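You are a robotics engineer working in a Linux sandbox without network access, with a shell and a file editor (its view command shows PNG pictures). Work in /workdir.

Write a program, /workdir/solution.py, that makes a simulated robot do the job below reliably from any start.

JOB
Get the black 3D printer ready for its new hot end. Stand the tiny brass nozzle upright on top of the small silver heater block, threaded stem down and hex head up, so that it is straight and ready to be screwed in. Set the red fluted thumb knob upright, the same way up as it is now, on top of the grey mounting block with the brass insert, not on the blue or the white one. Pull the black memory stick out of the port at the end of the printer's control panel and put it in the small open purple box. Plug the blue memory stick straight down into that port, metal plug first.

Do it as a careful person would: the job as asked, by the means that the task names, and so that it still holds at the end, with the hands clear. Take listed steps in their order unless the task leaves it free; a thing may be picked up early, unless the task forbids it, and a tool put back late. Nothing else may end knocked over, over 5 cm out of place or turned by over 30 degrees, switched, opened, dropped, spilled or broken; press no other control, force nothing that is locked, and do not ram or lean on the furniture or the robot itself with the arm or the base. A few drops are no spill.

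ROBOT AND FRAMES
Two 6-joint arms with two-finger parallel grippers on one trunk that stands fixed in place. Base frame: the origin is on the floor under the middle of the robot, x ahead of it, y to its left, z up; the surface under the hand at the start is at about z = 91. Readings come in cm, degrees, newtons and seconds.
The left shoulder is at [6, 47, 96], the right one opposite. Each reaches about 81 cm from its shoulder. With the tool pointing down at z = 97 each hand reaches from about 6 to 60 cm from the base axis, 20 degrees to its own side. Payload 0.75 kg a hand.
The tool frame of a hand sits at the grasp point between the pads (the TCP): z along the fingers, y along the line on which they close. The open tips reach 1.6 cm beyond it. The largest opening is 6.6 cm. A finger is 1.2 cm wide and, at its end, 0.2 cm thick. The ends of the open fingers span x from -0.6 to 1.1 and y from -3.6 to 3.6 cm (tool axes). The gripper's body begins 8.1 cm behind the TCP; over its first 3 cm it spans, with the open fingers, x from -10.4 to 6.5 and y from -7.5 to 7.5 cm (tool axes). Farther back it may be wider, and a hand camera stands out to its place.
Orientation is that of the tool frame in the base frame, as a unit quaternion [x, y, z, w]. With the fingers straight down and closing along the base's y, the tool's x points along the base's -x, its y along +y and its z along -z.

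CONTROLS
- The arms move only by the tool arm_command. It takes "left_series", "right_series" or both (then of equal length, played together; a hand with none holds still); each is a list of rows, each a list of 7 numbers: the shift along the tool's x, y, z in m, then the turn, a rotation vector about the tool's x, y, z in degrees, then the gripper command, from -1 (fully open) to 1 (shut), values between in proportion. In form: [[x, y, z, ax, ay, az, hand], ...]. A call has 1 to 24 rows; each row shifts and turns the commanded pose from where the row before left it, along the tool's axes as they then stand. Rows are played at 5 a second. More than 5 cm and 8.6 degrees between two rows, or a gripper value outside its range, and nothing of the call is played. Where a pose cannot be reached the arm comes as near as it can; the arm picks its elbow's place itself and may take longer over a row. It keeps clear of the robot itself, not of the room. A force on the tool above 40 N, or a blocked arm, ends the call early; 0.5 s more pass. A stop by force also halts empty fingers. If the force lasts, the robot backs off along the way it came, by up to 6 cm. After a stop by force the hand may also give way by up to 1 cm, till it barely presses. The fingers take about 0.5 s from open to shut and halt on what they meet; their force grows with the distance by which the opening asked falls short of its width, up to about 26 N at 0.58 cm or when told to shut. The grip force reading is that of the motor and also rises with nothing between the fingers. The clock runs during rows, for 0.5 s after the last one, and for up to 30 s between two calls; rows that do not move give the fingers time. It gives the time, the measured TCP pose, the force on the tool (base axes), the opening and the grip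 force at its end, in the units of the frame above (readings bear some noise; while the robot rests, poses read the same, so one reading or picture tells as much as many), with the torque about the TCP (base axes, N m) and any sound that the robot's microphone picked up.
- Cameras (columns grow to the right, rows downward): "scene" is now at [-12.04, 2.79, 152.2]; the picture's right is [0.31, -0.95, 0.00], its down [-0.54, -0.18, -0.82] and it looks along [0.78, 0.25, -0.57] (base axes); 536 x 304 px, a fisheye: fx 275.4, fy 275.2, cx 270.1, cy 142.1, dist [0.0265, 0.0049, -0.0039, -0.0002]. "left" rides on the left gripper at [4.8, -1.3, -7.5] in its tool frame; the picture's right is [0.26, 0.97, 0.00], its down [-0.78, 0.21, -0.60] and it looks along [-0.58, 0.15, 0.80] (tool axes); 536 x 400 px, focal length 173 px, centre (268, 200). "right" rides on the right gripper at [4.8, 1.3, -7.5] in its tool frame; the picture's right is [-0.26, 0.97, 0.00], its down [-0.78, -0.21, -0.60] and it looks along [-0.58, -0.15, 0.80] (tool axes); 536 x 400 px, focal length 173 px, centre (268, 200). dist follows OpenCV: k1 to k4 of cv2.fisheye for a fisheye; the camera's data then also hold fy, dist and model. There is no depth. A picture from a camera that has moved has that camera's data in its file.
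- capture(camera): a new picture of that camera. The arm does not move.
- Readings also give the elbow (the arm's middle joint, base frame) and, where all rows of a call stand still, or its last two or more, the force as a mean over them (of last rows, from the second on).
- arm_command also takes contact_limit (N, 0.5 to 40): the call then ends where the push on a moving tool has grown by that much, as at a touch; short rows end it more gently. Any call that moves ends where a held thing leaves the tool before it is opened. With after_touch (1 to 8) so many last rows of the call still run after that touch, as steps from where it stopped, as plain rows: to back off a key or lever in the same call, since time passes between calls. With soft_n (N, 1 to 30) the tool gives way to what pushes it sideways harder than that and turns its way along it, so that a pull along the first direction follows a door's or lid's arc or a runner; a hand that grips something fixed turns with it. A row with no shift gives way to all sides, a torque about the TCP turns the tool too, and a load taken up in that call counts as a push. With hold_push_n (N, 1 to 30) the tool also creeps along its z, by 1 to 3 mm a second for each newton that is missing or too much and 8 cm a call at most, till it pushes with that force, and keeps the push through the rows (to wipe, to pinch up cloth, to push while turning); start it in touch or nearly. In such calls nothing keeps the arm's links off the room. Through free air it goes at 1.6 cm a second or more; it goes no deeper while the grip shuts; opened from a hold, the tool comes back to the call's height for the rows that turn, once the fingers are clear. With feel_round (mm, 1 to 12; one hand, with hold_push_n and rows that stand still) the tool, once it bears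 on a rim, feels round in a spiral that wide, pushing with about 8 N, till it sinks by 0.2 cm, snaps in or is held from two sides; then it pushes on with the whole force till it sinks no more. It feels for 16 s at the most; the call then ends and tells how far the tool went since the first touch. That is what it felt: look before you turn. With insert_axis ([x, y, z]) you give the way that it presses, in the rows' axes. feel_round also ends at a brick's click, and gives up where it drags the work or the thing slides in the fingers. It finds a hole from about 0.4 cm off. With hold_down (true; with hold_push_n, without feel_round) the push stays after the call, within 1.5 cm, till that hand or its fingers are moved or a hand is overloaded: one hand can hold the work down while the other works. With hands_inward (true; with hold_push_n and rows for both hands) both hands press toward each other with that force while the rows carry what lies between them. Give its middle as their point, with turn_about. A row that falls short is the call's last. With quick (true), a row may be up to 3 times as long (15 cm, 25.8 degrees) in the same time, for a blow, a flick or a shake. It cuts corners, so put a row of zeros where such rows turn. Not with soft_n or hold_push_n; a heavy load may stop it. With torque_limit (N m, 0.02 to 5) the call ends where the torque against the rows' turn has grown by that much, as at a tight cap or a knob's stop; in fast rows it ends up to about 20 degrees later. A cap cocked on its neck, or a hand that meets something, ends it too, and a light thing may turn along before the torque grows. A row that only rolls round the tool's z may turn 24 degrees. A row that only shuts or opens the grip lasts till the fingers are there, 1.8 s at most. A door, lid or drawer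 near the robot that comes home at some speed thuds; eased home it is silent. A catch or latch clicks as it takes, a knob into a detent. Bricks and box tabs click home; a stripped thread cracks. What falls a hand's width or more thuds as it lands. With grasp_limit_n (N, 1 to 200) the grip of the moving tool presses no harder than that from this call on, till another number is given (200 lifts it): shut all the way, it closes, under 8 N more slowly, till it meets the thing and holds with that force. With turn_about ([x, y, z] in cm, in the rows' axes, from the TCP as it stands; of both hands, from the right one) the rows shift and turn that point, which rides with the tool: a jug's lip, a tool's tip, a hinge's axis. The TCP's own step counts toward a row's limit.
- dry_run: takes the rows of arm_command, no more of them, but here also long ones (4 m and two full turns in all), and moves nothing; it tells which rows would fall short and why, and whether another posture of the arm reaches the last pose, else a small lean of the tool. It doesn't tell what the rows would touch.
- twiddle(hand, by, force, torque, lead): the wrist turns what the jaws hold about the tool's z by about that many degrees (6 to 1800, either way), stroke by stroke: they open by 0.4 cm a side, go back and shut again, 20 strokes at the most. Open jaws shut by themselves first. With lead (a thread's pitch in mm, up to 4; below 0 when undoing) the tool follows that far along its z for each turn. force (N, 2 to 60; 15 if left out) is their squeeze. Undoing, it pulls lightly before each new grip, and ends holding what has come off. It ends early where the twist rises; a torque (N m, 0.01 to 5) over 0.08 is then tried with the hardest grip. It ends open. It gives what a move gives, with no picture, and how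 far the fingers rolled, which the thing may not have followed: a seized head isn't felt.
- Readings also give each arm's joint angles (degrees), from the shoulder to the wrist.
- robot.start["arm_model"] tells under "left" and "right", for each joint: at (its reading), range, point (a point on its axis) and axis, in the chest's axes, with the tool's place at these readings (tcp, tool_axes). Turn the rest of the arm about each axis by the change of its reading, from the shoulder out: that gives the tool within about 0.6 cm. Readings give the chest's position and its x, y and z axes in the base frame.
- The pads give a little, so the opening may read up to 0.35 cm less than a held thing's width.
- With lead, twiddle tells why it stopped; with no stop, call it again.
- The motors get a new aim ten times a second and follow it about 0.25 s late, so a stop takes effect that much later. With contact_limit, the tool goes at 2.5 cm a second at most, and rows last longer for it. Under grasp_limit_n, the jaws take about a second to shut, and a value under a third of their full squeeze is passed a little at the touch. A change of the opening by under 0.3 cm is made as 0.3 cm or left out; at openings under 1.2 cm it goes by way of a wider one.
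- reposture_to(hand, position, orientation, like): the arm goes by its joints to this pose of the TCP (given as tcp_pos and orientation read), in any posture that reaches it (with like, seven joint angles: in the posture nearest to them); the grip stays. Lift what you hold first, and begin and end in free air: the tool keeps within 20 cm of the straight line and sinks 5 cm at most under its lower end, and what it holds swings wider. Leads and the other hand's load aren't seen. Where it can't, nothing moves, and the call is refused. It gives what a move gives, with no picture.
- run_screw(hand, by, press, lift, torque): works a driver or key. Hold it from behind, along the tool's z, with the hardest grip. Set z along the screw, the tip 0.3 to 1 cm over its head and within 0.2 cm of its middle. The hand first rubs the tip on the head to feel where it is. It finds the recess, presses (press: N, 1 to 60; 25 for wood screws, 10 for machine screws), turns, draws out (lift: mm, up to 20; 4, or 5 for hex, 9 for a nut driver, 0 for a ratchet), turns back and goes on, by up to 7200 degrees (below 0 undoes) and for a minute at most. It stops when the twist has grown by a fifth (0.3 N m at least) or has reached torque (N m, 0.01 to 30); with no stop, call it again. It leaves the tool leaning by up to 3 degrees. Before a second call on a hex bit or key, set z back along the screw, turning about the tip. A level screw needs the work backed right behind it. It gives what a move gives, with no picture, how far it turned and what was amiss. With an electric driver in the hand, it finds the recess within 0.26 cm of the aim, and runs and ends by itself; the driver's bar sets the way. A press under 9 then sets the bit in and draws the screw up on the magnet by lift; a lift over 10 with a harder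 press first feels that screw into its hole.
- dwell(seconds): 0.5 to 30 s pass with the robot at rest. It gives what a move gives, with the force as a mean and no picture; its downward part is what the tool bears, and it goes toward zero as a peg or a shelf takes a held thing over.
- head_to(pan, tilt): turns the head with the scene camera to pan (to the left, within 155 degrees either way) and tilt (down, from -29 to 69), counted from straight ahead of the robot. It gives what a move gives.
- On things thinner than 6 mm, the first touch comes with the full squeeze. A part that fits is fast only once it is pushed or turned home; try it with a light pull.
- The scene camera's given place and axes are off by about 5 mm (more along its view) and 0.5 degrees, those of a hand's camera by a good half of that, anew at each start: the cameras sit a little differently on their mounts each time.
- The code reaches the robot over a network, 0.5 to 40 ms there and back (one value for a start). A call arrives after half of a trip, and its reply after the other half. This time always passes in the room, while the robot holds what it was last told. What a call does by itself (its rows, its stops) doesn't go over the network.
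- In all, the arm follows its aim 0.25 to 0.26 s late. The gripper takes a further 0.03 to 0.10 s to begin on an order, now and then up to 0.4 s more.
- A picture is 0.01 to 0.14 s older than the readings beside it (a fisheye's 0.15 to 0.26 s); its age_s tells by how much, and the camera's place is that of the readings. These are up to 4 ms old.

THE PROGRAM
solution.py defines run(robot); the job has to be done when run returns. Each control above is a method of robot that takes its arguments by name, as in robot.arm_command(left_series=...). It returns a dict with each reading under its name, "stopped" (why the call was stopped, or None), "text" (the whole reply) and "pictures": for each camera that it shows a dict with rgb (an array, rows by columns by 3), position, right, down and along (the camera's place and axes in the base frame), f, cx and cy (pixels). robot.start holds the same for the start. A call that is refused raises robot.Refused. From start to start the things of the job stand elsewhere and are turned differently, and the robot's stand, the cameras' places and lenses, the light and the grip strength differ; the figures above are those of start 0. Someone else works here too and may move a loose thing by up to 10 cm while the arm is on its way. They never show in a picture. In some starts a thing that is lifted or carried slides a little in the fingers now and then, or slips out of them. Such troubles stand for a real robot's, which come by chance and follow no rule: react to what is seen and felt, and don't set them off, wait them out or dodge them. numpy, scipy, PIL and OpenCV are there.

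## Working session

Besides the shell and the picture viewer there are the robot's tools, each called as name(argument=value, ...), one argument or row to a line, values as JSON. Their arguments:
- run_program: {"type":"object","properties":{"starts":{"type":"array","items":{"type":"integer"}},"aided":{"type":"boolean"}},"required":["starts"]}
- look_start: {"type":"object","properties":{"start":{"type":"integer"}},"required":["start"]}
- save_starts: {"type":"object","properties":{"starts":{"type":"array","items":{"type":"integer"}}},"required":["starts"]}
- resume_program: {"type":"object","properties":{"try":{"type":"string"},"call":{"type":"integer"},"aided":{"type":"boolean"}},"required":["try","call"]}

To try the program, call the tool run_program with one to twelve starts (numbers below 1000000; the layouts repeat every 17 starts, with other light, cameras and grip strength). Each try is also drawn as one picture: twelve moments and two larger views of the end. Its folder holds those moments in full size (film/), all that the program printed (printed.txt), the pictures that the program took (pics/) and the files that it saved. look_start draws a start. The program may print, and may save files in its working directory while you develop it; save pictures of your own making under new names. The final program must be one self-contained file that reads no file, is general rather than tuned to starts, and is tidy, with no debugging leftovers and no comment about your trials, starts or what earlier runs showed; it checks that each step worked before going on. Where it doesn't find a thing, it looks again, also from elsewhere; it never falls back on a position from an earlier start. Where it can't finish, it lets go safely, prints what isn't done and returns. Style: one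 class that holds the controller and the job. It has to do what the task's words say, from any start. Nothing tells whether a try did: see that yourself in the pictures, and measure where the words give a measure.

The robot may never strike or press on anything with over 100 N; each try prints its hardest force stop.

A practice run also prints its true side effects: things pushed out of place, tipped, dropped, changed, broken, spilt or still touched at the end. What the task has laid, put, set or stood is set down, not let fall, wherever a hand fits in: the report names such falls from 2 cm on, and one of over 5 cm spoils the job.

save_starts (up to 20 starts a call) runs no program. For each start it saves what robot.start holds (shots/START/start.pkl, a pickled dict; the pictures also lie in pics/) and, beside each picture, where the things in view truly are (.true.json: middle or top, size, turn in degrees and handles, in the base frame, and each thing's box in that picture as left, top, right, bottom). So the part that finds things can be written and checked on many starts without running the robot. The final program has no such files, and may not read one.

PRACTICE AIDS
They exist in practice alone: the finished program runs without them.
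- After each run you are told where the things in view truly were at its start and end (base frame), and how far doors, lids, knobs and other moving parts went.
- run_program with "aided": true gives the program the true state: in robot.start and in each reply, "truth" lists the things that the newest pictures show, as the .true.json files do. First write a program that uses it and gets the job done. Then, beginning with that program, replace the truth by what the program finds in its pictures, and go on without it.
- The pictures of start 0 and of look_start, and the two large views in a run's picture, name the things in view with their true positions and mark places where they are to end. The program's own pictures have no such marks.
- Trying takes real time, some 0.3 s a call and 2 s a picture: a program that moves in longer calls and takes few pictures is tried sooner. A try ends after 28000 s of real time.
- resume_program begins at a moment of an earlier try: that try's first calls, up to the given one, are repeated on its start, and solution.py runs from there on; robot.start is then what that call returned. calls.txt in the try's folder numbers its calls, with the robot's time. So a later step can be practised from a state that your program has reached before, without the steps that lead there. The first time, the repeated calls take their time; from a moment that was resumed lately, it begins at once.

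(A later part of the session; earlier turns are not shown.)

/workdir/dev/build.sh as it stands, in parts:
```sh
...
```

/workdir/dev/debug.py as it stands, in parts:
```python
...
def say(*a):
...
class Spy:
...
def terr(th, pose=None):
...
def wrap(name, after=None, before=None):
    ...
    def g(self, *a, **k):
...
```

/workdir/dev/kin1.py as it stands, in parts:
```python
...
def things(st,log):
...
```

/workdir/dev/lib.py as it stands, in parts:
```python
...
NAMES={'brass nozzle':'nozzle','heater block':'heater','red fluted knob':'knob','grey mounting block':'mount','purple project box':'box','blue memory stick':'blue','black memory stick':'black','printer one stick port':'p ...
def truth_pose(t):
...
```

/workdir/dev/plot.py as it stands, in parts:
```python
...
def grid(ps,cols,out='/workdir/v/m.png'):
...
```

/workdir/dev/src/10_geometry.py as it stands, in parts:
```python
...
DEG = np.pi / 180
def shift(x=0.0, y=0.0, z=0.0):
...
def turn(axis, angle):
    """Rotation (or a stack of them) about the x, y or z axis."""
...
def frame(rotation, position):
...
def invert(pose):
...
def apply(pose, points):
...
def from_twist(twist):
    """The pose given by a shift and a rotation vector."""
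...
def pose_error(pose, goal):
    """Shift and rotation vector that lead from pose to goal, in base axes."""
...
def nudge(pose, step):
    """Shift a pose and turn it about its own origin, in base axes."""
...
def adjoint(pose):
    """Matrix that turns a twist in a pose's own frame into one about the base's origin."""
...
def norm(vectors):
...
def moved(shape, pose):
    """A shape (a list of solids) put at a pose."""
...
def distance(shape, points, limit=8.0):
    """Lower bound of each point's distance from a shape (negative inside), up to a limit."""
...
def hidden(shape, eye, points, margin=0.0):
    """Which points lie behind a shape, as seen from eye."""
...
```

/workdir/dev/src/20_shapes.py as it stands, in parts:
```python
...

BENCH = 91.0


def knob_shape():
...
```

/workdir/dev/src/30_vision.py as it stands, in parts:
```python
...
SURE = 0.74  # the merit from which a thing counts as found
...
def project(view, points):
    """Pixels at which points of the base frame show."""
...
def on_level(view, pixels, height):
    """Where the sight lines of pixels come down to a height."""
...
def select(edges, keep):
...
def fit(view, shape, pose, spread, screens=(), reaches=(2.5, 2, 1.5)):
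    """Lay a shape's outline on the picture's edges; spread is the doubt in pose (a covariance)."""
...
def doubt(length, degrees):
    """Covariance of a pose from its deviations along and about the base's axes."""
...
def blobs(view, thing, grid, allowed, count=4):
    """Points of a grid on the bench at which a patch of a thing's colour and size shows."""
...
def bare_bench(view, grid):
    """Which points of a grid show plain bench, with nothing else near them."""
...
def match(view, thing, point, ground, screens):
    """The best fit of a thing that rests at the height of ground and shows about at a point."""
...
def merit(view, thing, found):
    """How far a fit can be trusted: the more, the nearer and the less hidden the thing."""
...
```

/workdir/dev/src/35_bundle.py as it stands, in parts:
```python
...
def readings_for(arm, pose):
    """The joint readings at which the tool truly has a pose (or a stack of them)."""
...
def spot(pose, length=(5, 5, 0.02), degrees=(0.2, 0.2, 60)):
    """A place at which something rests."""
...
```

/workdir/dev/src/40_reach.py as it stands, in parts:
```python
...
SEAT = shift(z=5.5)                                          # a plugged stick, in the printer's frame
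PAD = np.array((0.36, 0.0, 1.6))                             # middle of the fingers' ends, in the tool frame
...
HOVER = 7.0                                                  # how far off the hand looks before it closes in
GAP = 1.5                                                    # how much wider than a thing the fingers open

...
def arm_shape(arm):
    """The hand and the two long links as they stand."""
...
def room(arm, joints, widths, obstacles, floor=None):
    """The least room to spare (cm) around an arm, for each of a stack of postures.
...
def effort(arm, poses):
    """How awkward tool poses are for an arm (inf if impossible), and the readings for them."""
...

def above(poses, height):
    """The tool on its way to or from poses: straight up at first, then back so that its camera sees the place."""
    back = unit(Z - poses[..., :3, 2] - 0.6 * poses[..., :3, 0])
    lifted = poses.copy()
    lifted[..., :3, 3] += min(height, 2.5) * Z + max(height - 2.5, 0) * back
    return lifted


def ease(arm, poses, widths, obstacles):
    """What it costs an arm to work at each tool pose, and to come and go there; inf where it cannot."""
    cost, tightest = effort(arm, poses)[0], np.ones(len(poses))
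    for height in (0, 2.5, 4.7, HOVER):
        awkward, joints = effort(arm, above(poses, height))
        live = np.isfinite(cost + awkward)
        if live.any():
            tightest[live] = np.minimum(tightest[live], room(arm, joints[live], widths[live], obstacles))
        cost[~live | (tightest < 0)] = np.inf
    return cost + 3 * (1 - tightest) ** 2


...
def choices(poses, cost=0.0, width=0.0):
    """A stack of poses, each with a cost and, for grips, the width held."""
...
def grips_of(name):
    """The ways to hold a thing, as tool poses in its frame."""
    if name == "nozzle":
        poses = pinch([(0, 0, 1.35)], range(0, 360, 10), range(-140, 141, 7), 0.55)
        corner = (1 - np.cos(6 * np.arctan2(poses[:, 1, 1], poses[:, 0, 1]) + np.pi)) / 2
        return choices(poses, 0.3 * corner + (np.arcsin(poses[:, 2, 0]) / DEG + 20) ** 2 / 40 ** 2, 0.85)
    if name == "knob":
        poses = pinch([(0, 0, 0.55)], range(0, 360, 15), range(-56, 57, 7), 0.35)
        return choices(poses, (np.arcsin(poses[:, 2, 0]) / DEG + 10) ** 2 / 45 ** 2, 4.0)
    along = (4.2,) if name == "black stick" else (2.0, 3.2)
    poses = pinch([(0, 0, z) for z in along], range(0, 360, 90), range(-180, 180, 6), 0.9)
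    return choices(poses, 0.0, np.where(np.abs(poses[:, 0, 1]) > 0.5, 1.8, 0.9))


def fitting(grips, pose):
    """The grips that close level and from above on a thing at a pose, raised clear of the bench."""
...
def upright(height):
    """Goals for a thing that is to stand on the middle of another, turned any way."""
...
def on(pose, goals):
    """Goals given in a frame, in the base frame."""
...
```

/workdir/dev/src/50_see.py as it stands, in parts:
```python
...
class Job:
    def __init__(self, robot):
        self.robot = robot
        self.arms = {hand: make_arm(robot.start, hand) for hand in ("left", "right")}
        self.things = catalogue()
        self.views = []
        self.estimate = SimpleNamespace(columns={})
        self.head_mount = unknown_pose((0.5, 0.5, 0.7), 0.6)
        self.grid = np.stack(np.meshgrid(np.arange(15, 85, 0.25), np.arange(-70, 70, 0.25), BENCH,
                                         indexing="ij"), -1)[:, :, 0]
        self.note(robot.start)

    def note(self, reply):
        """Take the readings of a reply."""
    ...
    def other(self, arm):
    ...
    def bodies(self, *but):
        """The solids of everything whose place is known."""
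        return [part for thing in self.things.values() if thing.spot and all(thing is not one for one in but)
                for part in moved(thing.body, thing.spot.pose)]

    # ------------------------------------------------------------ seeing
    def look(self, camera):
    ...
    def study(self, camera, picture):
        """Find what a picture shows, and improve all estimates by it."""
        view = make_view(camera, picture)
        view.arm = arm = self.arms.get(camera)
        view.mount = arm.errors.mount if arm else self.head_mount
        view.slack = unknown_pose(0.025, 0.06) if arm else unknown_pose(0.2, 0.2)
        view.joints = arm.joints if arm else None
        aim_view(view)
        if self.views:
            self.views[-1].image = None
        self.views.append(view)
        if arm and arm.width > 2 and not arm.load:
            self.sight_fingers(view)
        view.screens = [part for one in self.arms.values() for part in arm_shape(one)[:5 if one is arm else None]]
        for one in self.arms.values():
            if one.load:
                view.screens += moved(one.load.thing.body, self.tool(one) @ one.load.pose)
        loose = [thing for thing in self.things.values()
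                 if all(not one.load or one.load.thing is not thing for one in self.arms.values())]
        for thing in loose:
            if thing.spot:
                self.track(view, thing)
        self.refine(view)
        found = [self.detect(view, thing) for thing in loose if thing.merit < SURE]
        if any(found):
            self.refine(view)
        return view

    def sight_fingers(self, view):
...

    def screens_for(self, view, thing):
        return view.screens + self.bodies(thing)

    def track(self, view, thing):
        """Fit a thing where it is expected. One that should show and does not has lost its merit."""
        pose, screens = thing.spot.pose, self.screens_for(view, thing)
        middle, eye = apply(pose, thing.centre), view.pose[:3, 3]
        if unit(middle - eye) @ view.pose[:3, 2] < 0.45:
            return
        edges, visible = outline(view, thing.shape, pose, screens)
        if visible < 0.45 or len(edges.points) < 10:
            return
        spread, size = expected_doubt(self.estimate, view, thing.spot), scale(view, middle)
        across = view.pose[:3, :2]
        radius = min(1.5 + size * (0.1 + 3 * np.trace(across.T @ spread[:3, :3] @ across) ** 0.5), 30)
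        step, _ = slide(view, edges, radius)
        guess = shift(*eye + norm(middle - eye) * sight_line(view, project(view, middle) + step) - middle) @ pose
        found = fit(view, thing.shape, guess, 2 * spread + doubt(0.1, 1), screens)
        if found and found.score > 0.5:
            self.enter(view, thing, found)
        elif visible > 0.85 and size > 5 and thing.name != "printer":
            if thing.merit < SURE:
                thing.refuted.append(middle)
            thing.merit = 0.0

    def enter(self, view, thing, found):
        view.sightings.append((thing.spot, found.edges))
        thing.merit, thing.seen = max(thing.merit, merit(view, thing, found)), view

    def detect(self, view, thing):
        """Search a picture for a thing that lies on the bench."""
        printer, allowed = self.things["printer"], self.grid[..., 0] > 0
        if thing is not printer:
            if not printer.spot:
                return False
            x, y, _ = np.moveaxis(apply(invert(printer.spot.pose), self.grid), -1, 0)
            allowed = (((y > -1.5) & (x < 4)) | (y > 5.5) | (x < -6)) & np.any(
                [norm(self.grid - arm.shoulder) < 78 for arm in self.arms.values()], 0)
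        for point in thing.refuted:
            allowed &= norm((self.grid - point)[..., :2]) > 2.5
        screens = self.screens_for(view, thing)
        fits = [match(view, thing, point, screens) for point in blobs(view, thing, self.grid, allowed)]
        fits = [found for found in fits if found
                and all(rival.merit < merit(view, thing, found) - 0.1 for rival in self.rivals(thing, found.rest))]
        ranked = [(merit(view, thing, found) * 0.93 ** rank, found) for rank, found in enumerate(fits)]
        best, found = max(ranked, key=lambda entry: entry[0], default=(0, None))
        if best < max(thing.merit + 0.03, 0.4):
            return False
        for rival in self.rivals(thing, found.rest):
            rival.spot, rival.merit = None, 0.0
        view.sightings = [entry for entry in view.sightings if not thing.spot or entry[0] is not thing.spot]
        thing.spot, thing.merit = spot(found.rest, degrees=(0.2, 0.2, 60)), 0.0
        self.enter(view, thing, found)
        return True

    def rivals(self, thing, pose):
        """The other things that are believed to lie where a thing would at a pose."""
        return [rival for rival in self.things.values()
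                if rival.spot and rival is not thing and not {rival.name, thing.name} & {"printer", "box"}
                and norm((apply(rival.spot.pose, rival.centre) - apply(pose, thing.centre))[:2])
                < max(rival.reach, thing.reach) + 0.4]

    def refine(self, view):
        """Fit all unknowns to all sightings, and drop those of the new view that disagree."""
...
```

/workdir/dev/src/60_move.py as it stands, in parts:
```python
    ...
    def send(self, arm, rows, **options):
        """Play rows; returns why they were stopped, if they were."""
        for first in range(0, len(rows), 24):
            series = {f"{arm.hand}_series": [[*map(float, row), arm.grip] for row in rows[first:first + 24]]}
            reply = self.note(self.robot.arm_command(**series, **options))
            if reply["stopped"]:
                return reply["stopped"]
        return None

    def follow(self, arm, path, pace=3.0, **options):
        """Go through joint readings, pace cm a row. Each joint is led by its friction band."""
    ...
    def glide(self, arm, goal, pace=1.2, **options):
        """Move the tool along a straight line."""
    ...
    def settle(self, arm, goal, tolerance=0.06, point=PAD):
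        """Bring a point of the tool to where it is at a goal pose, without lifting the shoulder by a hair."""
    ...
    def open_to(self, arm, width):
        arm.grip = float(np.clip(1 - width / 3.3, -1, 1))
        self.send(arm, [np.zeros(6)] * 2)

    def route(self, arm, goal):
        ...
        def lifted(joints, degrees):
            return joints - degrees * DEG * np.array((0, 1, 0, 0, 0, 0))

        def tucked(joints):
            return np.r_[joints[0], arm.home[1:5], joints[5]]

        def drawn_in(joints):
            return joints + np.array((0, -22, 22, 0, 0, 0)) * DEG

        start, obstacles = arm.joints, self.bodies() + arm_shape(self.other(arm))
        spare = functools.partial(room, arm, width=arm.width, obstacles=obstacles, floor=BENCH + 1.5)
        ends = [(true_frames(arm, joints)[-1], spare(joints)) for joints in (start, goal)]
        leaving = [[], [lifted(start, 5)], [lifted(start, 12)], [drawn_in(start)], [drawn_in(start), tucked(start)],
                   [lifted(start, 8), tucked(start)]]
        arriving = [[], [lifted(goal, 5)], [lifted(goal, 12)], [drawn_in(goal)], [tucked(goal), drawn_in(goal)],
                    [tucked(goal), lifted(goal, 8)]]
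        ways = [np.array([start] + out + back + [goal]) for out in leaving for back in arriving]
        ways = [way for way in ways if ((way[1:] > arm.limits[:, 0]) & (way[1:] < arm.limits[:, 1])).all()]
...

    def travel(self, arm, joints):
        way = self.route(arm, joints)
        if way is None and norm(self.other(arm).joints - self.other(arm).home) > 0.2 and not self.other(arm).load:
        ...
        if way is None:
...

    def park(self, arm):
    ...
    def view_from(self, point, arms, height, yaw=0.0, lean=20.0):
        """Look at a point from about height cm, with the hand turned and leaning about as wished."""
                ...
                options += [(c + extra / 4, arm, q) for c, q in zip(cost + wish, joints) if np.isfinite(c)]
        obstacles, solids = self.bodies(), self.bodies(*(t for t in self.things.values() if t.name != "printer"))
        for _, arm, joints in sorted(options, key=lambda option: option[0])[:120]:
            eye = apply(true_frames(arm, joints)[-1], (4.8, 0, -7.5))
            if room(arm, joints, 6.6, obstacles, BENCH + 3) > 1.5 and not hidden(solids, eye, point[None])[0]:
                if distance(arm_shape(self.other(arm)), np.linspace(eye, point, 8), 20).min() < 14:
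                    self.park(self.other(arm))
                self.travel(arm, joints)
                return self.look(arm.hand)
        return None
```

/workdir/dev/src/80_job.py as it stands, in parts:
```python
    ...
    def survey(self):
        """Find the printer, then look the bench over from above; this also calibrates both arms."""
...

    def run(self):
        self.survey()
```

```bash
cd /workdir; python3 - <<'E'
import re
def sub(f,a,b,n=1):
    t=open(f).read(); assert t.count(a)>=1,(f,a); open(f,'w').write(t.replace(a,b) if n==0 else t.replace(a,b,n))
f='dev/src/50_see.py'
sub(f,'''                                         indexing="ij"), -1)[:, :, 0]
''','''                                         indexing="ij"), -1)[:, :, 0]
        self.bare = np.zeros(self.grid.shape[:2], bool)
''')
sub(f,'''        """The solids of everything whose place is known."""
        return [part for thing in self.things.values() if thing.spot and all(thing is not one for one in but)
                for part in moved(thing.body, thing.spot.pose)]
''','''        """The solids of everything whose place is known, but for the things named."""
        poses = {name: thing.spot.pose for name, thing in self.things.items() if thing.spot}
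        poses.update({arm.load.thing.name: self.tool(arm) @ arm.load.pose for arm in self.arms.values() if arm.load})
        return [part for name, pose in poses.items() if name not in but for part in moved(self.things[name].body, pose)]

    def obstacles(self, arm):
        """All that an arm has to keep clear of."""
        return self.bodies(arm.load and arm.load.thing.name) + arm_shape(self.other(arm))
''')
sub(f,'''        for one in self.arms.values():
            if one.load:
                view.screens += moved(one.load.thing.body, self.tool(one) @ one.load.pose)
        loose = [thing for thing in self.things.values()
                 if all(not one.load or one.load.thing is not thing for one in self.arms.values())]
        for thing in loose:
            if thing.spot:
                self.track(view, thing)
        self.refine(view)
        found = [self.detect(view, thing) for thing in loose if thing.merit < SURE]
        if any(found):
            self.refine(view)
        return view
''','''        if arm and arm.load:
            self.sight_load(view, arm.load)
        for thing in self.things.values():
            if thing.spot:
                self.track(view, thing)
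        self.refine(view)
        held = [one.load.thing.name for one in self.arms.values() if one.load]
        if any([self.detect(view, thing) for thing in self.things.values()
                if thing.merit < SURE and thing.name not in held]):
            self.refine(view)
        self.bare |= bare_bench(view, self.grid)
        return view
''')
sub(f,'''    def screens_for(self, view, thing):
        return view.screens + self.bodies(thing)
''','''    def sight_load(self, view, load):
        """See how a held thing sits between the fingers, where it may have slid or turned."""
        shape, screens, pad = load.thing.shape, view.screens, view.tool @ shift(*PAD - 0.6 * Z)

        def fit_from(twist, lengths, degrees):
            pose = pad @ from_twist(twist) @ invert(pad) @ view.tool @ load.pose
            axes = adjoint(shift(*-pose[:3, 3]) @ pad)
            return fit(view, shape, pose, axes @ doubt(lengths, degrees) @ axes.T, screens, (4, 2.5, 1.5))

        found = fit_from(np.zeros(6), (0.08, 0.04, 0.08), (1, 2, 1.5))
        if not found or found.support < 0.8 or found.strain > 12:
            fits = [fit_from((x, 0, z, 0, angle * DEG, 0), (0.3, 0.04, 0.3), (1, 12, 1.5))
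                    for x in (0, -0.5, 0.5) for z in (0, 0.6) for angle in (0, -22, 22)]
            found = max(filter(None, fits + [found]), key=lambda entry: entry.support, default=None)
        load.seen = found if found and found.support > 0.55 else None
        if load.seen:
            load.pose = invert(view.tool) @ found.pose

    def screens_for(self, view, thing):
        return view.screens + self.bodies(thing.name)
''')
sub(f,'''        fits = [match(view, thing, point, screens) for point in blobs(view, thing, self.grid, allowed)]
''','''        fits = [match(view, thing, point, ground, screens) for point in blobs(view, thing, self.grid, allowed)
                for ground in self.grounds(view, thing, point)]
''')
sub(f,'''    def rivals(self, thing, pose):
        """The other things that are believed to lie where a thing would at a pose."""
        return [rival for rival in self.things.values()
                if rival.spot and rival is not thing and not {rival.name, thing.name} & {"printer", "box"}
                and norm((apply(rival.spot.pose, rival.centre) - apply(pose, thing.centre))[:2])
                < max(rival.reach, thing.reach) + 0.4]
''','''    def grounds(self, view, thing, point):
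        """The heights at which a thing that shows at a point may rest: on the bench, or on its stand."""
        name, top = STANDS.get(thing.name, (None, 0))
        stand = self.things.get(name)
        if stand and stand.spot:
            offset = on_level(view, project(view, point), point[2] + top) - stand.spot.pose[:3, 3]
            if norm(offset[:2]) < 1.3 * stand.reach:
                return BENCH + top, BENCH
        return BENCH,

    def rivals(self, thing, pose):
        """The other things that are believed to lie where a thing would at a pose."""
        others = [(rival, apply(rival.spot.pose, rival.centre) - apply(pose, thing.centre))
                  for rival in self.things.values()
                  if rival.spot and rival is not thing and not {rival.name, thing.name} & {"printer", "box"}]
        return [rival for rival, offset in others
                if norm(offset[:2]) < max(rival.reach, thing.reach) + 0.4 and abs(offset[2]) < 0.75]
''')
sub(f,'''                thing.refuted.append(middle)
            thing.merit = 0.0
''','''                thing.refuted.append(middle)
            thing.merit, thing.spot = 0.0, None
''')
sub(f,'''        thing.merit, thing.seen = max(thing.merit, merit(view, thing, found)), view
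''','''        thing.merit, thing.seen = max(thing.merit, merit(view, thing, found)), view
        if thing.merit >= SURE:
            thing.last_place = apply(thing.spot.pose, thing.centre)
''')
f='dev/src/20_shapes.py'
sub(f,'BENCH = 91.0\n','BENCH = 91.0\nSTANDS = {"nozzle": ("heater", 1.05), "knob": ("grey block", 2.0)}  # what is to stand on what, and how high\n')
f='dev/src/60_move.py'
sub(f,'''            reply = self.note(self.robot.arm_command(**series, **options))
''','''            reply = self.note(self.robot.arm_command(**series, **options))
            if arm.load and arm.width < 0.3:
                thing, arm.load = arm.load.thing, None
                thing.spot, thing.merit, thing.last_place = None, 0.0, np.r_[self.tool(arm)[:2, 3], BENCH + 1]
                raise RuntimeError(f"the {thing.name} slipped out of the fingers")
''')
t=open(f).read()
a=t.index('        start, obstacles = arm.joints'); b=t.index('    def travel')
t=t[:a]+'''        start = arm.joints
        spare = functools.partial(room, arm, widths=arm.width, obstacles=self.obstacles(arm), floor=BENCH + 1.5)
        ends = np.array([start, goal])
        end_room = spare(ends)
        leaving = [[], [lifted(start, 5)], [lifted(start, 12)], [drawn_in(start)], [drawn_in(start), tucked(start)],
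                   [lifted(start, 8), tucked(start)]]
        arriving = [[], [lifted(goal, 5)], [lifted(goal, 12)], [drawn_in(goal)], [tucked(goal), drawn_in(goal)],
                    [tucked(goal), lifted(goal, 8)]]
        ways = [np.array([start] + out + back + [goal]) for out in leaving for back in arriving]
        ways = [way for way in ways if ((way[1:] > arm.limits[:, 0]) & (way[1:] < arm.limits[:, 1])).all()]
        best, best_score = None, -1.5
        for way in sorted(ways, key=lambda way: np.abs(np.diff(way[:, :3], axis=0)).sum()):
            joints = np.vstack([np.linspace(a, b, int(sweep(a, b) / 2.5) + 2) for a, b in zip(way, way[1:])])
            wanted = np.minimum(2.0, (end_room + 0.1 * sweep(joints[:, None], ends) - 0.3).min(1))
            score = (spare(joints) - wanted).min()
            if score > best_score:
                best, best_score = way[1:], score
            if score >= 0:
                break
        return best

'''+t[b:]
t=t.replace("obstacles, solids = self.bodies(), self.bodies(*(t for t in self.things.values() if t.name != \"printer\"))","solids = self.bodies(*set(self.things) - {\"printer\"})")
t=t.replace("            if room(arm, joints, 6.6, obstacles, BENCH + 3) > 1.5 and not hidden(solids, eye, point[None])[0]:","""            spare = room(arm, joints[None], 6.6, self.bodies(arm.load and arm.load.thing.name), BENCH + 3)
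            if spare > 1.5 and not hidden(solids, eye, point[None])[0]:""")
t=t.replace('''                self.travel(arm, joints)
                return self.look(arm.hand)''','''                if not arm.load:
                    arm.grip = -1.0
                self.travel(arm, joints)
                return self.look(arm.hand)''')
t=t.replace('''        arm.grip = float(np.clip(1 - width / 3.3, -1, 1))
        self.send(arm, [np.zeros(6)] * 2)''','''        arm.grip = float(np.clip(1 - width / 3.3, -1, 1))
        self.send(arm, [np.zeros(6)] * 3)''')
open(f,'w').write(t)
sub('dev/src/40_reach.py','def above(','''def sweep(joints, others):
    """About how far (cm) the hand swings between postures."""
    return (np.abs(others - joints) * (60, 60, 40, 20, 22, 10)).sum(-1)


def above(''')
E
cat > dev/src/70_handle.py <<'E'

    # ------------------------------------------------------------ finding, planning, taking and putting

    def find(self, thing):
        """Make sure where a thing lies: look closely where it seems to be, then all over the bench."""
        printer, arms = self.things["printer"].spot, list(self.arms.values())
        places = [apply(printer.pose, (x, y, 1)) for x, y in ((-9, 8), (0, 4), (12, 10), (-8, 26), (10, 28), (-10, -8))]
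        searches = [] if thing.last_place is None else [(thing.last_place, yaw) for yaw in (0, 45)]
        searches += [None] + [(place, yaw) for yaw in (0, 45, -45) for place in places]
        examined = []
        while thing.merit < SURE:
            looks = sum(place is thing.spot for place in examined)
            if thing.spot and looks < 3 and len(examined) < 12:
                examined.append(thing.spot)
                self.view_from(apply(thing.spot.pose, thing.centre), arms, 6, (0, 50, -50)[looks])
            elif thing.merit > 0.6:
                thing.merit = SURE
            elif not searches:
                raise LookupError(f"the {thing.name} is nowhere to be seen")
            elif searches[0] is None:
                searches.pop(0)
                for arm in arms:
                    self.park(arm)
                self.look("scene")
            else:
                place, yaw = searches.pop(0)
                self.view_from(place, arms, 15, yaw)

    def plan(self, thing, pose, grips, goals, arms):
        """The easiest arm, grip and goal for taking a thing from a pose to one of the goals, if any."""
        grips, obstacles, plans = fitting(grips, pose), self.bodies(thing.name), []
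        tools = pose @ grips.poses
        shunned = sum(4 * np.exp(-norm((tools - failed)[:, :3, :3].reshape(-1, 9)) ** 2) for failed in thing.failed_grips)
        for arm in arms:
            taking = grips.cost + shunned + ease(arm, tools, grips.width + GAP, obstacles)
            live = np.flatnonzero(np.isfinite(taking))
            taking = taking[live] + 0.004 * sweep(arm.joints, readings_for(arm, above(tools[live], HOVER)))
            way = self.best_goal(arm, select(choices(grips.poses, 0.0, grips.width), live), taking, goals, obstacles)
            if way:
                plans.append(SimpleNamespace(arm=arm, thing=thing, **vars(way)))
        return min(plans, key=lambda plan: plan.cost, default=None)

    @staticmethod
    def best_goal(arm, grips, spent, goals, obstacles):
        """The cheapest pair of a grip and a goal. The likeliest are tried first."""
        tools = (goals.poses[:, None] @ grips.poses).reshape(-1, 4, 4)
        known = (goals.cost[:, None] + spent).ravel()
        hopes, best = known + effort(arm, tools)[0], None
        order = np.argsort(hopes)[:min(np.isfinite(hopes).sum(), 4000)]
        for first in range(0, len(order), 100):
            batch = order[first:first + 100]
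            if best and best.cost < hopes[batch[0]] + 0.2:
                break
            goal, grip = np.divmod(batch, len(spent))
            costs = known[batch] + ease(arm, tools[batch], grips.width[grip] + GAP, obstacles)
            k = costs.argmin()
            if costs[k] < (best.cost if best else np.inf):
                best = SimpleNamespace(cost=costs[k], grip=grips.poses[grip[k]], width=grips.width[grip[k]],
                                       goal=goals.poses[goal[k]])
        return best

    def free_places(self):
        """Frames on the bench with nothing around them, the most open and central first."""
        printer = self.things["printer"].spot.pose
        points = self.grid[::8, ::8].reshape(-1, 3)
        leeway = np.minimum(0.25 * cv2.distanceTransform(self.bare.astype(np.uint8), cv2.DIST_L2, 3)[::8, ::8].ravel(),
                            distance(self.bodies(), points + Z) - 1)
        far = np.max([norm(points - arm.shoulder) for arm in self.arms.values()], 0)
        costs = np.where((leeway > 1.5) & (apply(invert(printer), points)[:, 0] > -13),
                         far / 4 + np.maximum(4 - leeway, 0), np.inf)
        places = []
        while np.isfinite(costs).any() and len(places) < 8:
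            places.append(shift(*points[costs.argmin()]))
            costs[norm(points - places[-1][:3, 3]) < 5] = np.inf
        return places

    def plan_relay(self, thing, grips, goals, arms):
        """A plan to put a thing down elsewhere on the bench, from where it can go on to its goals."""
        pose, plans = thing.spot.pose, []
        standing = abs(pose[2, 2]) > 0.7 and "stick" not in thing.name
        rest = shift(*-pose[:2, 3], -apply(pose, thing.body[0].points)[:, 2].min()) @ pose
        for place in self.free_places():
            for yaws in [range(0, 360, 15)] if standing else [[yaw] for yaw in range(0, 360, 45)]:
                stops = choices(place @ turn("z", np.array(yaws) * DEG) @ rest)
                onward = self.plan(thing, stops.poses[0], grips, goals, arms)
                first = onward and self.plan(thing, pose, grips_of(thing.name), stops, self.arms.values())
                if first:
                    first.cost, first.stops = first.cost + onward.cost + 3, stops
                    plans.append(first)
            if len(plans) >= 4:
                break
        return min(plans, key=lambda plan: plan.cost, default=None)

    def fetch(self, thing, grips, goals, arms):
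        """Take a thing into a hand that can bring it to its goals; goals() tells where they now are."""
        watched = None
        for _ in range(8):
            self.find(thing)
            plan = self.plan(thing, thing.spot.pose, grips, goals(), arms)
            relay = self.plan_relay(thing, grips, goals(), arms) if not plan or plan.cost > 9 else None
            plan = min(filter(None, (plan, relay)), key=lambda plan: plan.cost, default=None)
            if not plan:
                raise LookupError(f"the {thing.name} cannot be reached")
            arm, place, pose = plan.arm, thing.spot, thing.spot.pose
            self.open_to(arm, plan.width + GAP)
            self.travel(arm, readings_for(arm, above(pose @ plan.grip, HOVER)))
            view = self.look(arm.hand)
            if thing.spot is not place or norm(pose_error(pose, place.pose)[:3]) > 1:
                continue
            if thing.seen is not view and watched is None:
                watched, thing.merit = place, 0.5
                continue
            if "stick" not in thing.name and abs(pose[2, 2]) > 0.7:
                plan.grip = invert(place.pose) @ frame(pose[:3, :3], place.pose[:3, 3]) @ plan.grip
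            self.glide(arm, above(place.pose @ plan.grip, 2.5))
            self.look(arm.hand)
            if thing.spot is not place:
                self.glide(arm, above(self.tool(arm), 4.5))
                continue
            tool = place.pose @ plan.grip
            self.grasp(arm, thing, place.pose, plan.grip, plan.width)
            self.rise(arm, tool)
            if plan is not relay:
                return arm
            self.put(arm, None, relay.stops)
        raise RuntimeError(f"the {thing.name} could not be taken")

    def grasp(self, arm, thing, pose, grip, width):
        """Close in on a thing at a pose, shut the fingers and check what they hold."""
        tool = pose @ grip
        blocked = self.glide(arm, tool @ shift(z=-0.4))
        if not blocked:
            self.settle(arm, tool)
            self.open_to(arm, 0)
        if blocked or abs(arm.width - width + 0.1) > 0.35:
            thing.failed_grips.append(tool)
            thing.merit = min(thing.merit, 0.5)
            self.open_to(arm, width + GAP)
            self.glide(arm, tool @ shift(z=-5))
            raise RuntimeError(f"the fingers missed the {thing.name}")
        slid = pose_error(invert(grip), invert(self.tool(arm)) @ pose) * (1, 0, 1, 0, 1, 0)
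        arm.load = SimpleNamespace(thing=thing, pose=nudge(invert(grip), slid), width=width, seen=None)
        thing.spot = None

    def rise(self, arm, tool):
        """Leave a place the way the hand came."""
        for height in (2.8, HOVER):
            if self.glide(arm, above(tool, height)):
                raise RuntimeError("the hand is held back")

    def hover(self, arm, target, goals):
        """Carry the load over the easiest of its goals, which lie in the frame of a target if one is given.

        Returns that goal.
        """
        load, watched = arm.load, False
        for _ in range(6):
            if target:
                self.find(target)
            place = target and target.spot
            base = place.pose if target else np.eye(4)
            way = self.best_goal(arm, choices(invert(load.pose)[None], 0.0, load.width), np.zeros(1), on(base, goals),
                                 self.bodies(load.thing.name))
            if not way:
                raise RuntimeError(f"the {load.thing.name} cannot be brought to its place from here")
            self.travel(arm, readings_for(arm, above(way.goal @ way.grip, HOVER)))
            view = self.look(arm.hand)
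            if target and target.spot is place and target.seen is not view and not watched and target.name != "printer":
                watched, target.merit = True, 0.5
            elif not target or target.spot is place and norm(pose_error(way.grip, invert(load.pose))[3:]) < 10 * DEG:
                return shift(*place.pose[:3, 3] - base[:3, 3]) @ way.goal if target else way.goal
        raise RuntimeError(f"the {target.name} does not stay in place")

    def put(self, arm, target, goals):
        """Set the load down at one of its goals, let go and look at it."""
        load, goal = arm.load, self.hover(arm, target, goals)
        place, base = target and target.spot, target and target.spot.pose
        self.glide(arm, above(goal @ invert(load.pose), 2.5))
        self.look(arm.hand)
        if target and target.spot is not place:
            self.rise(arm, goal @ invert(load.pose))
            return self.put(arm, target, goals)
        if target:
            goal = shift(*place.pose[:3, 3] - base[:3, 3]) @ goal
        tool = goal @ invert(load.pose)
        self.glide(arm, shift(z=0.8) @ tool)
        self.settle(arm, shift(z=0.4) @ tool)
        self.lower(arm, tool)
        self.let_go(arm)
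        self.rise(arm, self.tool(arm))
        return self.look(arm.hand)

    def lower(self, arm, tool):
        """Come down on a tool pose until the load bears."""
        self.glide(arm, shift(z=-0.15) @ tool, 0.2)

    def let_go(self, arm):
        load, arm.load = arm.load, None
        thing, pose = load.thing, self.tool(arm) @ load.pose
        self.open_to(arm, load.width + GAP)
        thing.spot, thing.merit = spot(pose, (0.3, 0.3, 0.15), (4, 4, 20)), 0.5
        thing.last_place, thing.refuted, thing.failed_grips = apply(pose, thing.centre), [], []
E
cat > /tmp/job_tail.py <<'E'

    def stands(self, thing):
        """Whether a thing is seen to stand upright on its stand."""
        stand, top = self.things[STANDS[thing.name][0]], STANDS[thing.name][1]
        for one in (thing, stand):
            self.find(one)
        offset = thing.spot.pose[:3, 3] - stand.spot.pose[:3, 3] - top * Z
        return norm(offset[:2]) < 0.6 * stand.reach and abs(offset[2]) < 0.4 and thing.spot.pose[2, 2] > np.cos(8 * DEG)

    def stand(self, thing):
        stand, goals = self.things[STANDS[thing.name][0]], upright(STANDS[thing.name][1])

        def goals_now():
            self.find(stand)
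            return on(stand.spot.pose, goals)

        arm = self.fetch(thing, grips_of(thing.name), goals_now, list(self.arms.values()))
        self.put(arm, stand, goals)

    def run(self):
        self.survey()
        for name in STANDS:
            self.stand(self.things[name])
            print(name, self.stands(self.things[name]))
E
python3 - <<'E'
t=open('/workdir/dev/src/80_job.py').read()
t=t[:t.index('\n    def run(self)')]+open('/tmp/job_tail.py').read()
open('/workdir/dev/src/80_job.py','w').write(t)
E
cat > dev/plan_test.py <<'E'
exec(open('/workdir/dev/lib.py').read())
NOZ={0:(1.7,2.2),3:(-10.4,15.5),5:(-15,19.8),6:(-13.4,16),8:(-7.6,12),14:(-10.8,23.5)}
def setup(s):
    st=pickle.load(open(f'/workdir/shots/{s}/start.pkl','rb'))
    job=Job(SimpleNamespace(start=st)); T={}
    for f in glob.glob(f'/workdir/shots/{s}/**/*.true.json',recursive=True):
        for t in json.load(open(f))['things']:
            if t['name'] in NAMES: T[NAMES[t['name']]]=t
    P=truth_pose(T['printer']); job.things['printer'].spot=spot(P)
    for k,n in (('knob','knob'),('heater','heater'),('mount','grey block'),('box','box'),('nozzle','nozzle')):
        if k in T: job.things[n].spot=spot(truth_pose(T[k]))
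    job.things['blue stick'].spot=spot(P@shift(-.6,31.7,.45)@turn('z',70*DEG)@turn('x',np.pi/2)@shift(z=-2.6))
    if 'nozzle' not in T: job.things['nozzle'].spot=spot(P@shift(*NOZ.get(s,(-5,15))))
    pr=job.things['printer']; pr.body=pr.body+moved(job.things['black stick'].body,SEAT)
    x,y,_=np.moveaxis(apply(invert(P),job.grid),-1,0); job.bare=(x>-16)&(x<22)&(y>-8)&(y<42)
    for a in job.arms.values(): a.joints=a.home
    return job
def show(p,pose):
    if not p: return 'None'
    d=lambda T:'lean %.0f az %.0f xz %.1f'%(np.arccos(-T[2,2])/DEG,np.arctan2(T[1,2],T[0,2])/DEG,T[2,0])
    return '%s %.1f [%s]->[%s]'%(p.arm.hand,p.cost,d(pose@p.grip),d(p.goal@p.grip))
if __name__=='__main__':
  for s in map(int,sys.argv[1:]):
    job=setup(s)
    for n,(st,top) in STANDS.items():
        th=job.things[n]; t=time.time(); g=on(job.things[st].spot.pose,upright(top)); arms=list(job.arms.values())
        p=job.plan(th,th.spot.pose,grips_of(n),g,arms); o=show(p,th.spot.pose)+' %.1fs'%(time.time()-t)
        if not p or p.cost>9:
            p=job.plan_relay(th,grips_of(n),g,arms); o+=' RELAY '+show(p,th.spot.pose)+(str(p.goal[:2,3]) if p else '')+' %.1fs'%(time.time()-t)
        print(s,n,o)
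        if p: th.spot=spot(g.poses[0])
E
python3 dev/plan_test.py $(seq 0 16)
```

```text
0 nozzle None 0.2s RELAY None 5.0s
0 knob left 0.9 [lean 14 az -60 xz -0.2]->[lean 14 az -72 xz -0.2] 0.3s
1 nozzle left 1.3 [lean 28 az -60 xz -0.5]->[lean 28 az -38 xz -0.5] 0.5s
1 knob left 0.9 [lean 14 az -52 xz -0.2]->[lean 14 az 26 xz -0.2] 0.4s
2 nozzle left 1.3 [lean 28 az -60 xz -0.5]->[lean 28 az -47 xz -0.5] 0.7s
2 knob left 1.0 [lean 28 az -38 xz -0.5]->[lean 28 az 4 xz -0.5] 0.3s
3 nozzle left 1.3 [lean 28 az -70 xz -0.5]->[lean 28 az -48 xz -0.5] 0.8s
3 knob left 2.7 [lean 42 az -71 xz -0.7]->[lean 42 az -29 xz -0.7] 0.3s
4 nozzle left 1.1 [lean 14 az -60 xz -0.2]->[lean 14 az -69 xz -0.2] 0.6s
4 knob left 0.4 [lean 21 az -41 xz -0.4]->[lean 21 az -19 xz -0.4] 0.2s
5 nozzle right 1.4 [lean 28 az 60 xz -0.5]->[lean 28 az 14 xz -0.5] 0.5s
5 knob right 2.5 [lean 42 az 77 xz -0.7]->[lean 42 az 46 xz -0.7] 0.2s
6 nozzle left 2.0 [lean 35 az -59 xz -0.6]->[lean 35 az -45 xz -0.6] 0.8s
6 knob left 1.1 [lean 28 az -42 xz -0.5]->[lean 28 az -25 xz -0.5] 0.2s
7 nozzle left 1.3 [lean 28 az -60 xz -0.5]->[lean 28 az -49 xz -0.5] 0.5s
7 knob left 1.4 [lean 28 az -40 xz -0.5]->[lean 28 az -45 xz -0.5] 0.2s
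8 nozzle left 1.1 [lean 14 az -46 xz -0.2]->[lean 14 az -22 xz -0.2] 0.6s
8 knob left 0.9 [lean 28 az -46 xz -0.5]->[lean 28 az -68 xz -0.5] 0.2s
9 nozzle left 1.3 [lean 28 az -60 xz -0.5]->[lean 28 az -37 xz -0.5] 0.3s
9 knob right 3.2 [lean 49 az 45 xz -0.8]->[lean 49 az 29 xz -0.8] 0.3s
10 nozzle right 1.1 [lean 21 az 60 xz -0.4]->[lean 21 az 49 xz -0.4] 0.5s
10 knob right 2.3 [lean 35 az 82 xz -0.6]->[lean 35 az -1 xz -0.6] 0.4s
11 nozzle right 1.3 [lean 28 az 50 xz -0.5]->[lean 28 az 21 xz -0.5] 0.3s
11 knob right 4.7 [lean 49 az 39 xz -0.8]->[lean 49 az 40 xz -0.8] 0.0s
12 nozzle left 1.2 [lean 28 az -60 xz -0.5]->[lean 28 az -23 xz -0.5] 0.4s
12 knob left 0.6 [lean 14 az -45 xz -0.2]->[lean 14 az 17 xz -0.2] 0.2s
13 nozzle left 1.0 [lean 14 az -60 xz -0.2]->[lean 14 az -42 xz -0.2] 0.5s
13 knob left 2.4 [lean 42 az -52 xz -0.7]->[lean 42 az -41 xz -0.7] 0.2s
14 nozzle right 1.3 [lean 28 az 63 xz -0.5]->[lean 28 az 40 xz -0.5] 0.5s
14 knob right 0.8 [lean 28 az 43 xz -0.5]->[lean 28 az 45 xz -0.5] 0.4s
15 nozzle right 1.4 [lean 28 az 50 xz -0.5]->[lean 28 az 27 xz -0.5] 0.6s
15 knob right 1.0 [lean 28 az 52 xz -0.5]->[lean 28 az 51 xz -0.5] 0.2s
16 nozzle left 1.2 [lean 28 az -60 xz -0.5]->[lean 28 az -51 xz -0.5] 0.5s
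16 knob left 1.6 [lean 35 az -68 xz -0.6]->[lean 35 az -7 xz -0.6] 0.2s
```

```bash
cd /workdir; cat > /tmp/t.py <<'E'
__name__='x'; exec(open('/workdir/dev/plan_test.py').read())
job=setup(0); th=job.things['nozzle']; pose=th.spot.pose; g=fitting(grips_of('nozzle'),pose); T=pose@g.poses; ob=job.bodies('nozzle')
print(job.arms['left'].upper,job.arms['left'].fore,job.arms['left'].tool,job.arms['left'].limits/DEG)
for arm in job.arms.values():
  c,q=effort(arm,T); out=[]
  for k in np.flatnonzero(np.isfinite(c)):
    r=[(room(arm,readings_for(arm,above(T[k:k+1],h)),w,ob)[0] if np.isfinite(effort(arm,above(T[k:k+1],h))[0][0]) else -9) for h,w in ((0,2.35),(0,1.8),(2.5,2.35),(4.7,2.35),(7,2.35))]
    out.append((min(r),'%s lean %.0f az %.0f xz %.1f eff %.1f'%(arm.hand,np.arccos(-T[k,2,2])/DEG,np.arctan2(T[k,1,2],T[k,0,2])/DEG,T[k,2,0],c[k]),np.array(r)))
  for o in sorted(out,key=lambda o:-o[0])[:7]: print(*o[1:])
E
python3 /tmp/t.py
```

```text
30.581631741946016 29.999509995998267 19.97098645535568 [[-175.01  174.99]
 [ -92.78   81.22]
 [  -9.22  166.78]
 [-174.96  175.04]
 [-105.03  125.97]
 [-175.05  174.95]]
left lean 42 az -86 xz 0.7 eff 2.2 [-0.08  0.08 -0.12  1.28  2.32]
left lean 49 az -86 xz -0.8 eff 1.0 [-0.12  0.05 -0.13  0.43  1.58]
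left lean 56 az -86 xz -0.8 eff 2.7 [-0.14 -0.   -0.12  0.49  1.88]
left lean 35 az -76 xz 0.6 eff 2.6 [-0.06  0.   -0.32  0.93  2.24]
left lean 56 az -76 xz -0.8 eff 2.5 [-0.01  0.05 -0.33  0.47  1.64]
left lean 42 az -76 xz 0.7 eff 1.8 [-0.12 -0.12 -0.33  1.03  2.32]
left lean 42 az -76 xz -0.7 eff 0.8 [-0.09 -0.06 -0.33  0.27  1.07]
right lean 56 az -36 xz -0.8 eff 3.4 [-0.88 -0.66 -0.81 -0.19  0.72]
right lean 49 az -36 xz -0.8 eff 1.7 [-1.1  -0.89 -0.81 -0.22  0.41]
right lean 42 az -36 xz 0.7 eff 1.6 [-1.13 -0.91 -0.81  0.02  1.3 ]
right lean 42 az -36 xz -0.7 eff 1.6 [-1.28 -1.05 -0.86 -0.25  0.1 ]
right lean 56 az -26 xz -0.8 eff 2.9 [-1.28 -1.12 -0.86 -0.32  0.3 ]
right lean 42 az -26 xz 0.7 eff 1.0 [-1.41 -1.31 -0.92 -0.14  0.97]
right lean 49 az -26 xz -0.8 eff 1.2 [-1.44 -1.19 -0.91 -0.32  0.  ]
```

```bash
cd /workdir; python3 - <<'E'
def sub(f,a,b,n=1):
    t=open(f).read(); assert t.count(a)>=1,(f,a); open(f,'w').write(t.replace(a,b) if n==0 else t.replace(a,b,n))
f='dev/src/40_reach.py'
sub(f,"GAP = 1.5 ","GAP = 1.1 ")
sub(f,'''        return choices(poses, 0.3 * corner + (np.arcsin(poses[:, 2, 0]) / DEG + 20) ** 2 / 40 ** 2, 0.85)
''','''        cost = 0.3 * corner + (np.arcsin(poses[:, 2, 0]) / DEG + 20) ** 2 / 40 ** 2
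        shy = poses @ shift(z=-0.15)
        shy[:, :3, 3] -= 0.22 * np.sign(poses[:, 2, :1]) * poses[:, :3, 0]
        return choices(np.concatenate([poses, shy]), np.r_[cost, cost + 0.4], 0.85)
''')
sub(f,"cost[~live | (tightest < 0)] = np.inf","cost[~live | (tightest < -0.15)] = np.inf")
sub('dev/src/50_see.py',"arm.width > 2 and","arm.width > 1.6 and")
E
python3 dev/plan_test.py 0; sed -i 's/(0,2.35),(0,1.8),(2.5,2.35),(4.7,2.35),(7,2.35)/(0,1.95),(2.5,1.95),(4.7,1.95),(7,1.95)/; s/\[:7\]/[:4]/' /tmp/t.py; python3 /tmp/t.py | grep left
cat > dev/hooks.py <<'E'
def tpose(n):
    t = TRUTH.get(n)
    return '%s c%s tilt %s yaw %s z%s' % (n, t['centre'], t.get('tilt'), t.get('yaw'), t.get('foot_top_z')) if t else n + ' ?'
def _st(s, a): return 'tip %s F %s w %.2f' % (apply(s.tool(a), PAD), a.force, a.width)
wrap('plan', lambda s, p, th, pose, *a: p and pose is th.spot.pose and say('plan', th.name, p.arm.hand, '%.1f' % p.cost, 'z', (pose @ p.grip)[:3, 2], 'xz %.1f' % (pose @ p.grip)[2, 0], '->', (p.goal @ p.grip)[:3, 2]))
wrap('settle', lambda s, r, a, g, *x, **k: say('settled', pose_error(s.tool(a) @ shift(*PAD), g @ shift(*PAD)) * [1, 1, 1, 57, 57, 57], _st(s, a)))
wrap('glide', lambda s, r, a, g, *x, **k: say('glided', pose_error(s.tool(a) @ shift(*PAD), g @ shift(*PAD)) * [1, 1, 1, 57, 57, 57], _st(s, a), r or ''))
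wrap('travel', lambda s, r, a, q: say('travelled', a.hand, (a.joints - q) / DEG))
wrap('open_to', lambda s, r, a, w: say('open %.2f' % w, _st(s, a)))
def _pre(s, v, l): l.before = l.pose
def _post(s, r, v, l):
    P = v.tool @ l.pose; t = TRUTH.get(l.thing.name)
    say('load', l.seen and 'sup %.2f strain %.0f' % (l.seen.support, l.seen.strain), 'slid', pose_error(l.before, l.pose) * [1, 1, 1, 57, 57, 57], 'err', terr(l.thing, P), 'tilt %.1f' % (np.arccos(P[2, 2]) / DEG), t and t.get('tilt'))
wrap('sight_load', _post, _pre)
wrap('put', lambda s, v, *a: say('put:', *[tpose(n) for n in ('nozzle', 'heater', 'knob', 'grey block')]))
wrap('find', None, lambda s, th: th.merit < SURE and say('find', th.name, '%.2f' % th.merit))
E
dev/build.sh dev
```

```text
0 nozzle left 7.1 [lean 42 az -76 xz -0.7]->[lean 42 az -13 xz -0.7] 0.5s
0 knob left 1.0 [lean 14 az -45 xz -0.2]->[lean 14 az -77 xz -0.2] 0.3s
left lean 42 az -86 xz 0.7 eff 2.1 [0.14 0.15 1.56 2.32]
left lean 49 az -86 xz -0.8 eff 1.0 [0.1  0.14 0.51 1.83]
left lean 56 az -86 xz -0.8 eff 2.9 [0.   0.14 0.65 1.81]
left lean 35 az -76 xz 0.6 eff 2.5 [ 0.19 -0.01  1.24  2.32]
1506 lines
```

run_program(
  starts=[8,0],
  aided=true,
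)

```text
start 8: the program ran to its end; ended at 111 s after 75 calls; force stops 0; side effects: nozzle tipped; picture: runs/007_start8/film.png
truly, at the start (base frame, cm): brass nozzle middle [38.4, 2.4, 92.0], turned 74.0 degrees; heater block middle [50.1, 13.0, 91.5], turned 78.0 degrees; red fluted knob middle [35.3, 25.4, 92.0], turned 14.0 degrees; grey mounting block middle [55.0, 10.5, 92.0], turned 92.0 degrees; black memory stick middle [46.0, -9.6, 99.1], turned -180.0 degrees; purple project box middle [39.2, -5.4, 92.3], turned -178.0 degrees; blue memory stick middle [45.4, 22.1, 91.4], turned 70.0 degrees; printer one stick port top [46.0, -9.6, 96.5], turned 180.0 degrees; printer one back right levelling wheel middle [48.2, -50.7, 98.0], turned to 0.0 degrees (shut -180.0, open 180.0); printer two power button middle [18.3, -72.1, 102.8], slid to -0.0 (shut 0.0, open 0.2); printer one front right levelling wheel middle [48.2, -25.3, 98.0], turned to 0.0 degrees (shut -180.0, open 180.0); printer one print head middle [61.1, -36.9, 122.7], slid to 0.0 (shut -13.0, open 14.0); printer one bed middle [61.0, -38.0, 100.1], slid to 0.0 (shut -9.0, open 7.0); printer one gantry middle [67.9, -39.0, 123.1], slid to 16.0 (shut 0.0, open 36.0); blank memory stick middle [58.0, 42.0, 93.6], turned 90.0 degrees
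truly, at the end (base frame, cm): brass nozzle middle [53.3, 13.8, 91.4], turned -74.0 degrees; heater block middle [50.1, 13.0, 91.5], turned 78.0 degrees; red fluted knob middle [55.1, 10.5, 94.0], turned -23.0 degrees; grey mounting block middle [55.1, 10.5, 92.0], turned 90.0 degrees; black memory stick middle [46.0, -9.6, 99.1], turned -180.0 degrees; purple project box middle [39.2, -5.4, 92.3], turned -178.0 degrees; blue memory stick middle [45.4, 22.1, 91.4], turned 70.0 degrees; printer one stick port top [46.0, -9.6, 96.5], turned 180.0 degrees; printer one start button middle [57.5, -7.1, 94.7], slid to -0.0 (shut 0.0, open 0.2); blue mounting block middle [71.0, 14.5, 92.0], turned 98.0 degrees; printer one mode dial middle [63.0, -7.2, 95.5], turned to -0.0 degrees (shut 0.0, open 240.0); white mounting block middle [71.0, 21.0, 92.0], turned 106.0 degrees; bed sponge middle [75.7, 25.5, 92.6]; printer two power button middle [18.3, -72.1, 102.8], slid to -0.0 (shut 0.0, open 0.2); white fluted knob middle [70.2, 35.4, 92.4], turned 77.0 degrees; printer one back right levelling wheel middle [48.2, -50.7, 98.0], turned to 0.0 degrees (shut -180.0, open 180.0)
truly, parts that move: printer one back right levelling wheel turns from -180 (shut) to 180 (open) degrees: 0 at the start, 0 to 0 on the way, 0 at the end; printer two power button slides from 0 (shut) to 2 (open) mm: -0 at the start, -0 to -0 on the way, -0 at the end; printer one front right levelling wheel turns from -180 (shut) to 180 (open) degrees: 0 at the start, 0 to 0 on the way, 0 at the end; printer one print head slides from -130 (shut) to 140 (open) mm: 0 at the start, 0 to 0 on the way, 0 at the end; printer one bed slides from -90 (shut) to 70 (open) mm: 0 at the start, 0 to 0 on the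 way, 0 at the end; printer one gantry slides from 0 (shut) to 360 (open) mm: 160 at the start, 160 to 160 on the way, 160 at the end; printer two mode dial turns from 0 (shut) to 240 (open) degrees: -0 at the start, -0 to -0 on the way, -0 at the end; printer two start button slides from 0 (shut) to 2 (open) mm: -0 at the start, -0 to -0 on the way, -0 at the end
nozzle False
knob True
calls 75 pics 19 clock 110 real 149 cpu 11

start 0: the program ran to its end; ended at 124 s after 83 calls; force stops 0; side effects: nozzle tipped; picture: runs/007_start0/film.png
truly, at the start (base frame, cm): brass nozzle middle [47.7, -7.4, 92.0], turned -176.0 degrees; heater block middle [46.8, 13.8, 91.5], turned 157.0 degrees; red fluted knob middle [42.8, 5.7, 92.0], turned -165.0 degrees; grey mounting block middle [54.8, 23.9, 92.0], turned -87.0 degrees; black memory stick middle [46.0, -9.6, 99.1], turned -180.0 degrees; purple project box middle [32.8, 1.3, 92.3], turned -17.0 degrees; blue memory stick middle [45.4, 22.1, 91.4], turned 70.0 degrees; printer one stick port top [46.0, -9.6, 96.5], turned 180.0 degrees; printer one back right levelling wheel middle [48.2, -50.7, 98.0], turned to 0.0 degrees (shut -180.0, open 180.0); printer two power button middle [18.3, -72.1, 102.8], slid to -0.0 (shut 0.0, open 0.2); printer one print head middle [61.1, -36.9, 122.7], slid to 0.0 (shut -13.0, open 14.0); printer one front right levelling wheel middle [48.2, -25.3, 98.0], turned to 0.0 degrees (shut -180.0, open 180.0); printer one bed middle [61.0, -38.0, 100.1], slid to 0.0 (shut -9.0, open 7.0); printer one gantry middle [67.9, -39.0, 123.1], slid to 16.0 (shut 0.0, open 36.0); blank memory stick middle [58.0, 42.0, 93.6], turned 90.0 degrees
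truly, at the end (base frame, cm): brass nozzle middle [49.4, 14.7, 91.4], turned 170.0 degrees; heater block middle [46.8, 13.8, 91.5], turned 158.0 degrees; red fluted knob middle [54.9, 23.9, 94.0], turned 158.0 degrees; grey mounting block middle [54.8, 23.9, 92.0], turned -88.0 degrees; black memory stick middle [46.0, -9.6, 99.1], turned -180.0 degrees; purple project box middle [32.8, 1.3, 92.3], turned -17.0 degrees; blue memory stick middle [45.4, 22.1, 91.4], turned 70.0 degrees; printer one stick port top [46.0, -9.6, 96.5], turned 180.0 degrees; white mounting block middle [71.0, 21.0, 92.0], turned 106.0 degrees; blue mounting block middle [71.0, 14.5, 92.0], turned 98.0 degrees; blank memory stick middle [58.0, 42.0, 93.6], turned 90.0 degrees; white fluted knob middle [70.2, 35.4, 92.4], turned 77.0 degrees; bed sponge middle [75.7, 25.5, 92.6]; passed parts tray middle [69.0, 40.0, 92.7], turned 90.0 degrees; printer two power button middle [18.3, -72.1, 102.8], slid to -0.0 (shut 0.0, open 0.2); printer one stop button middle [53.5, -6.3, 94.1], slid to -0.0 (shut 0.0, open 0.2)
truly, parts that move: printer one back right levelling wheel turns from -180 (shut) to 180 (open) degrees: 0 at the start, 0 to 0 on the way, 0 at the end; printer two power button slides from 0 (shut) to 2 (open) mm: -0 at the start, -0 to -0 on the way, -0 at the end; printer one print head slides from -130 (shut) to 140 (open) mm: 0 at the start, 0 to 0 on the way, 0 at the end; printer one front right levelling wheel turns from -180 (shut) to 180 (open) degrees: 0 at the start, 0 to 0 on the way, 0 at the end; printer one bed slides from -90 (shut) to 70 (open) mm: 0 at the start, 0 to 0 on the way, 0 at the end; printer one gantry slides from 0 (shut) to 360 (open) mm: 160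 at the start, 160 to 160 on the way, 160 at the end; printer two mode dial turns from 0 (shut) to 240 (open) degrees: -0 at the start, -0 to -0 on the way, -0 at the end; printer two start button slides from 0 (shut) to 2 (open) mm: -0 at the start, -0 to -0 on the way, -0 at the end
nozzle False
knob True
calls 83 pics 24 clock 124 real 167 cpu 15
```

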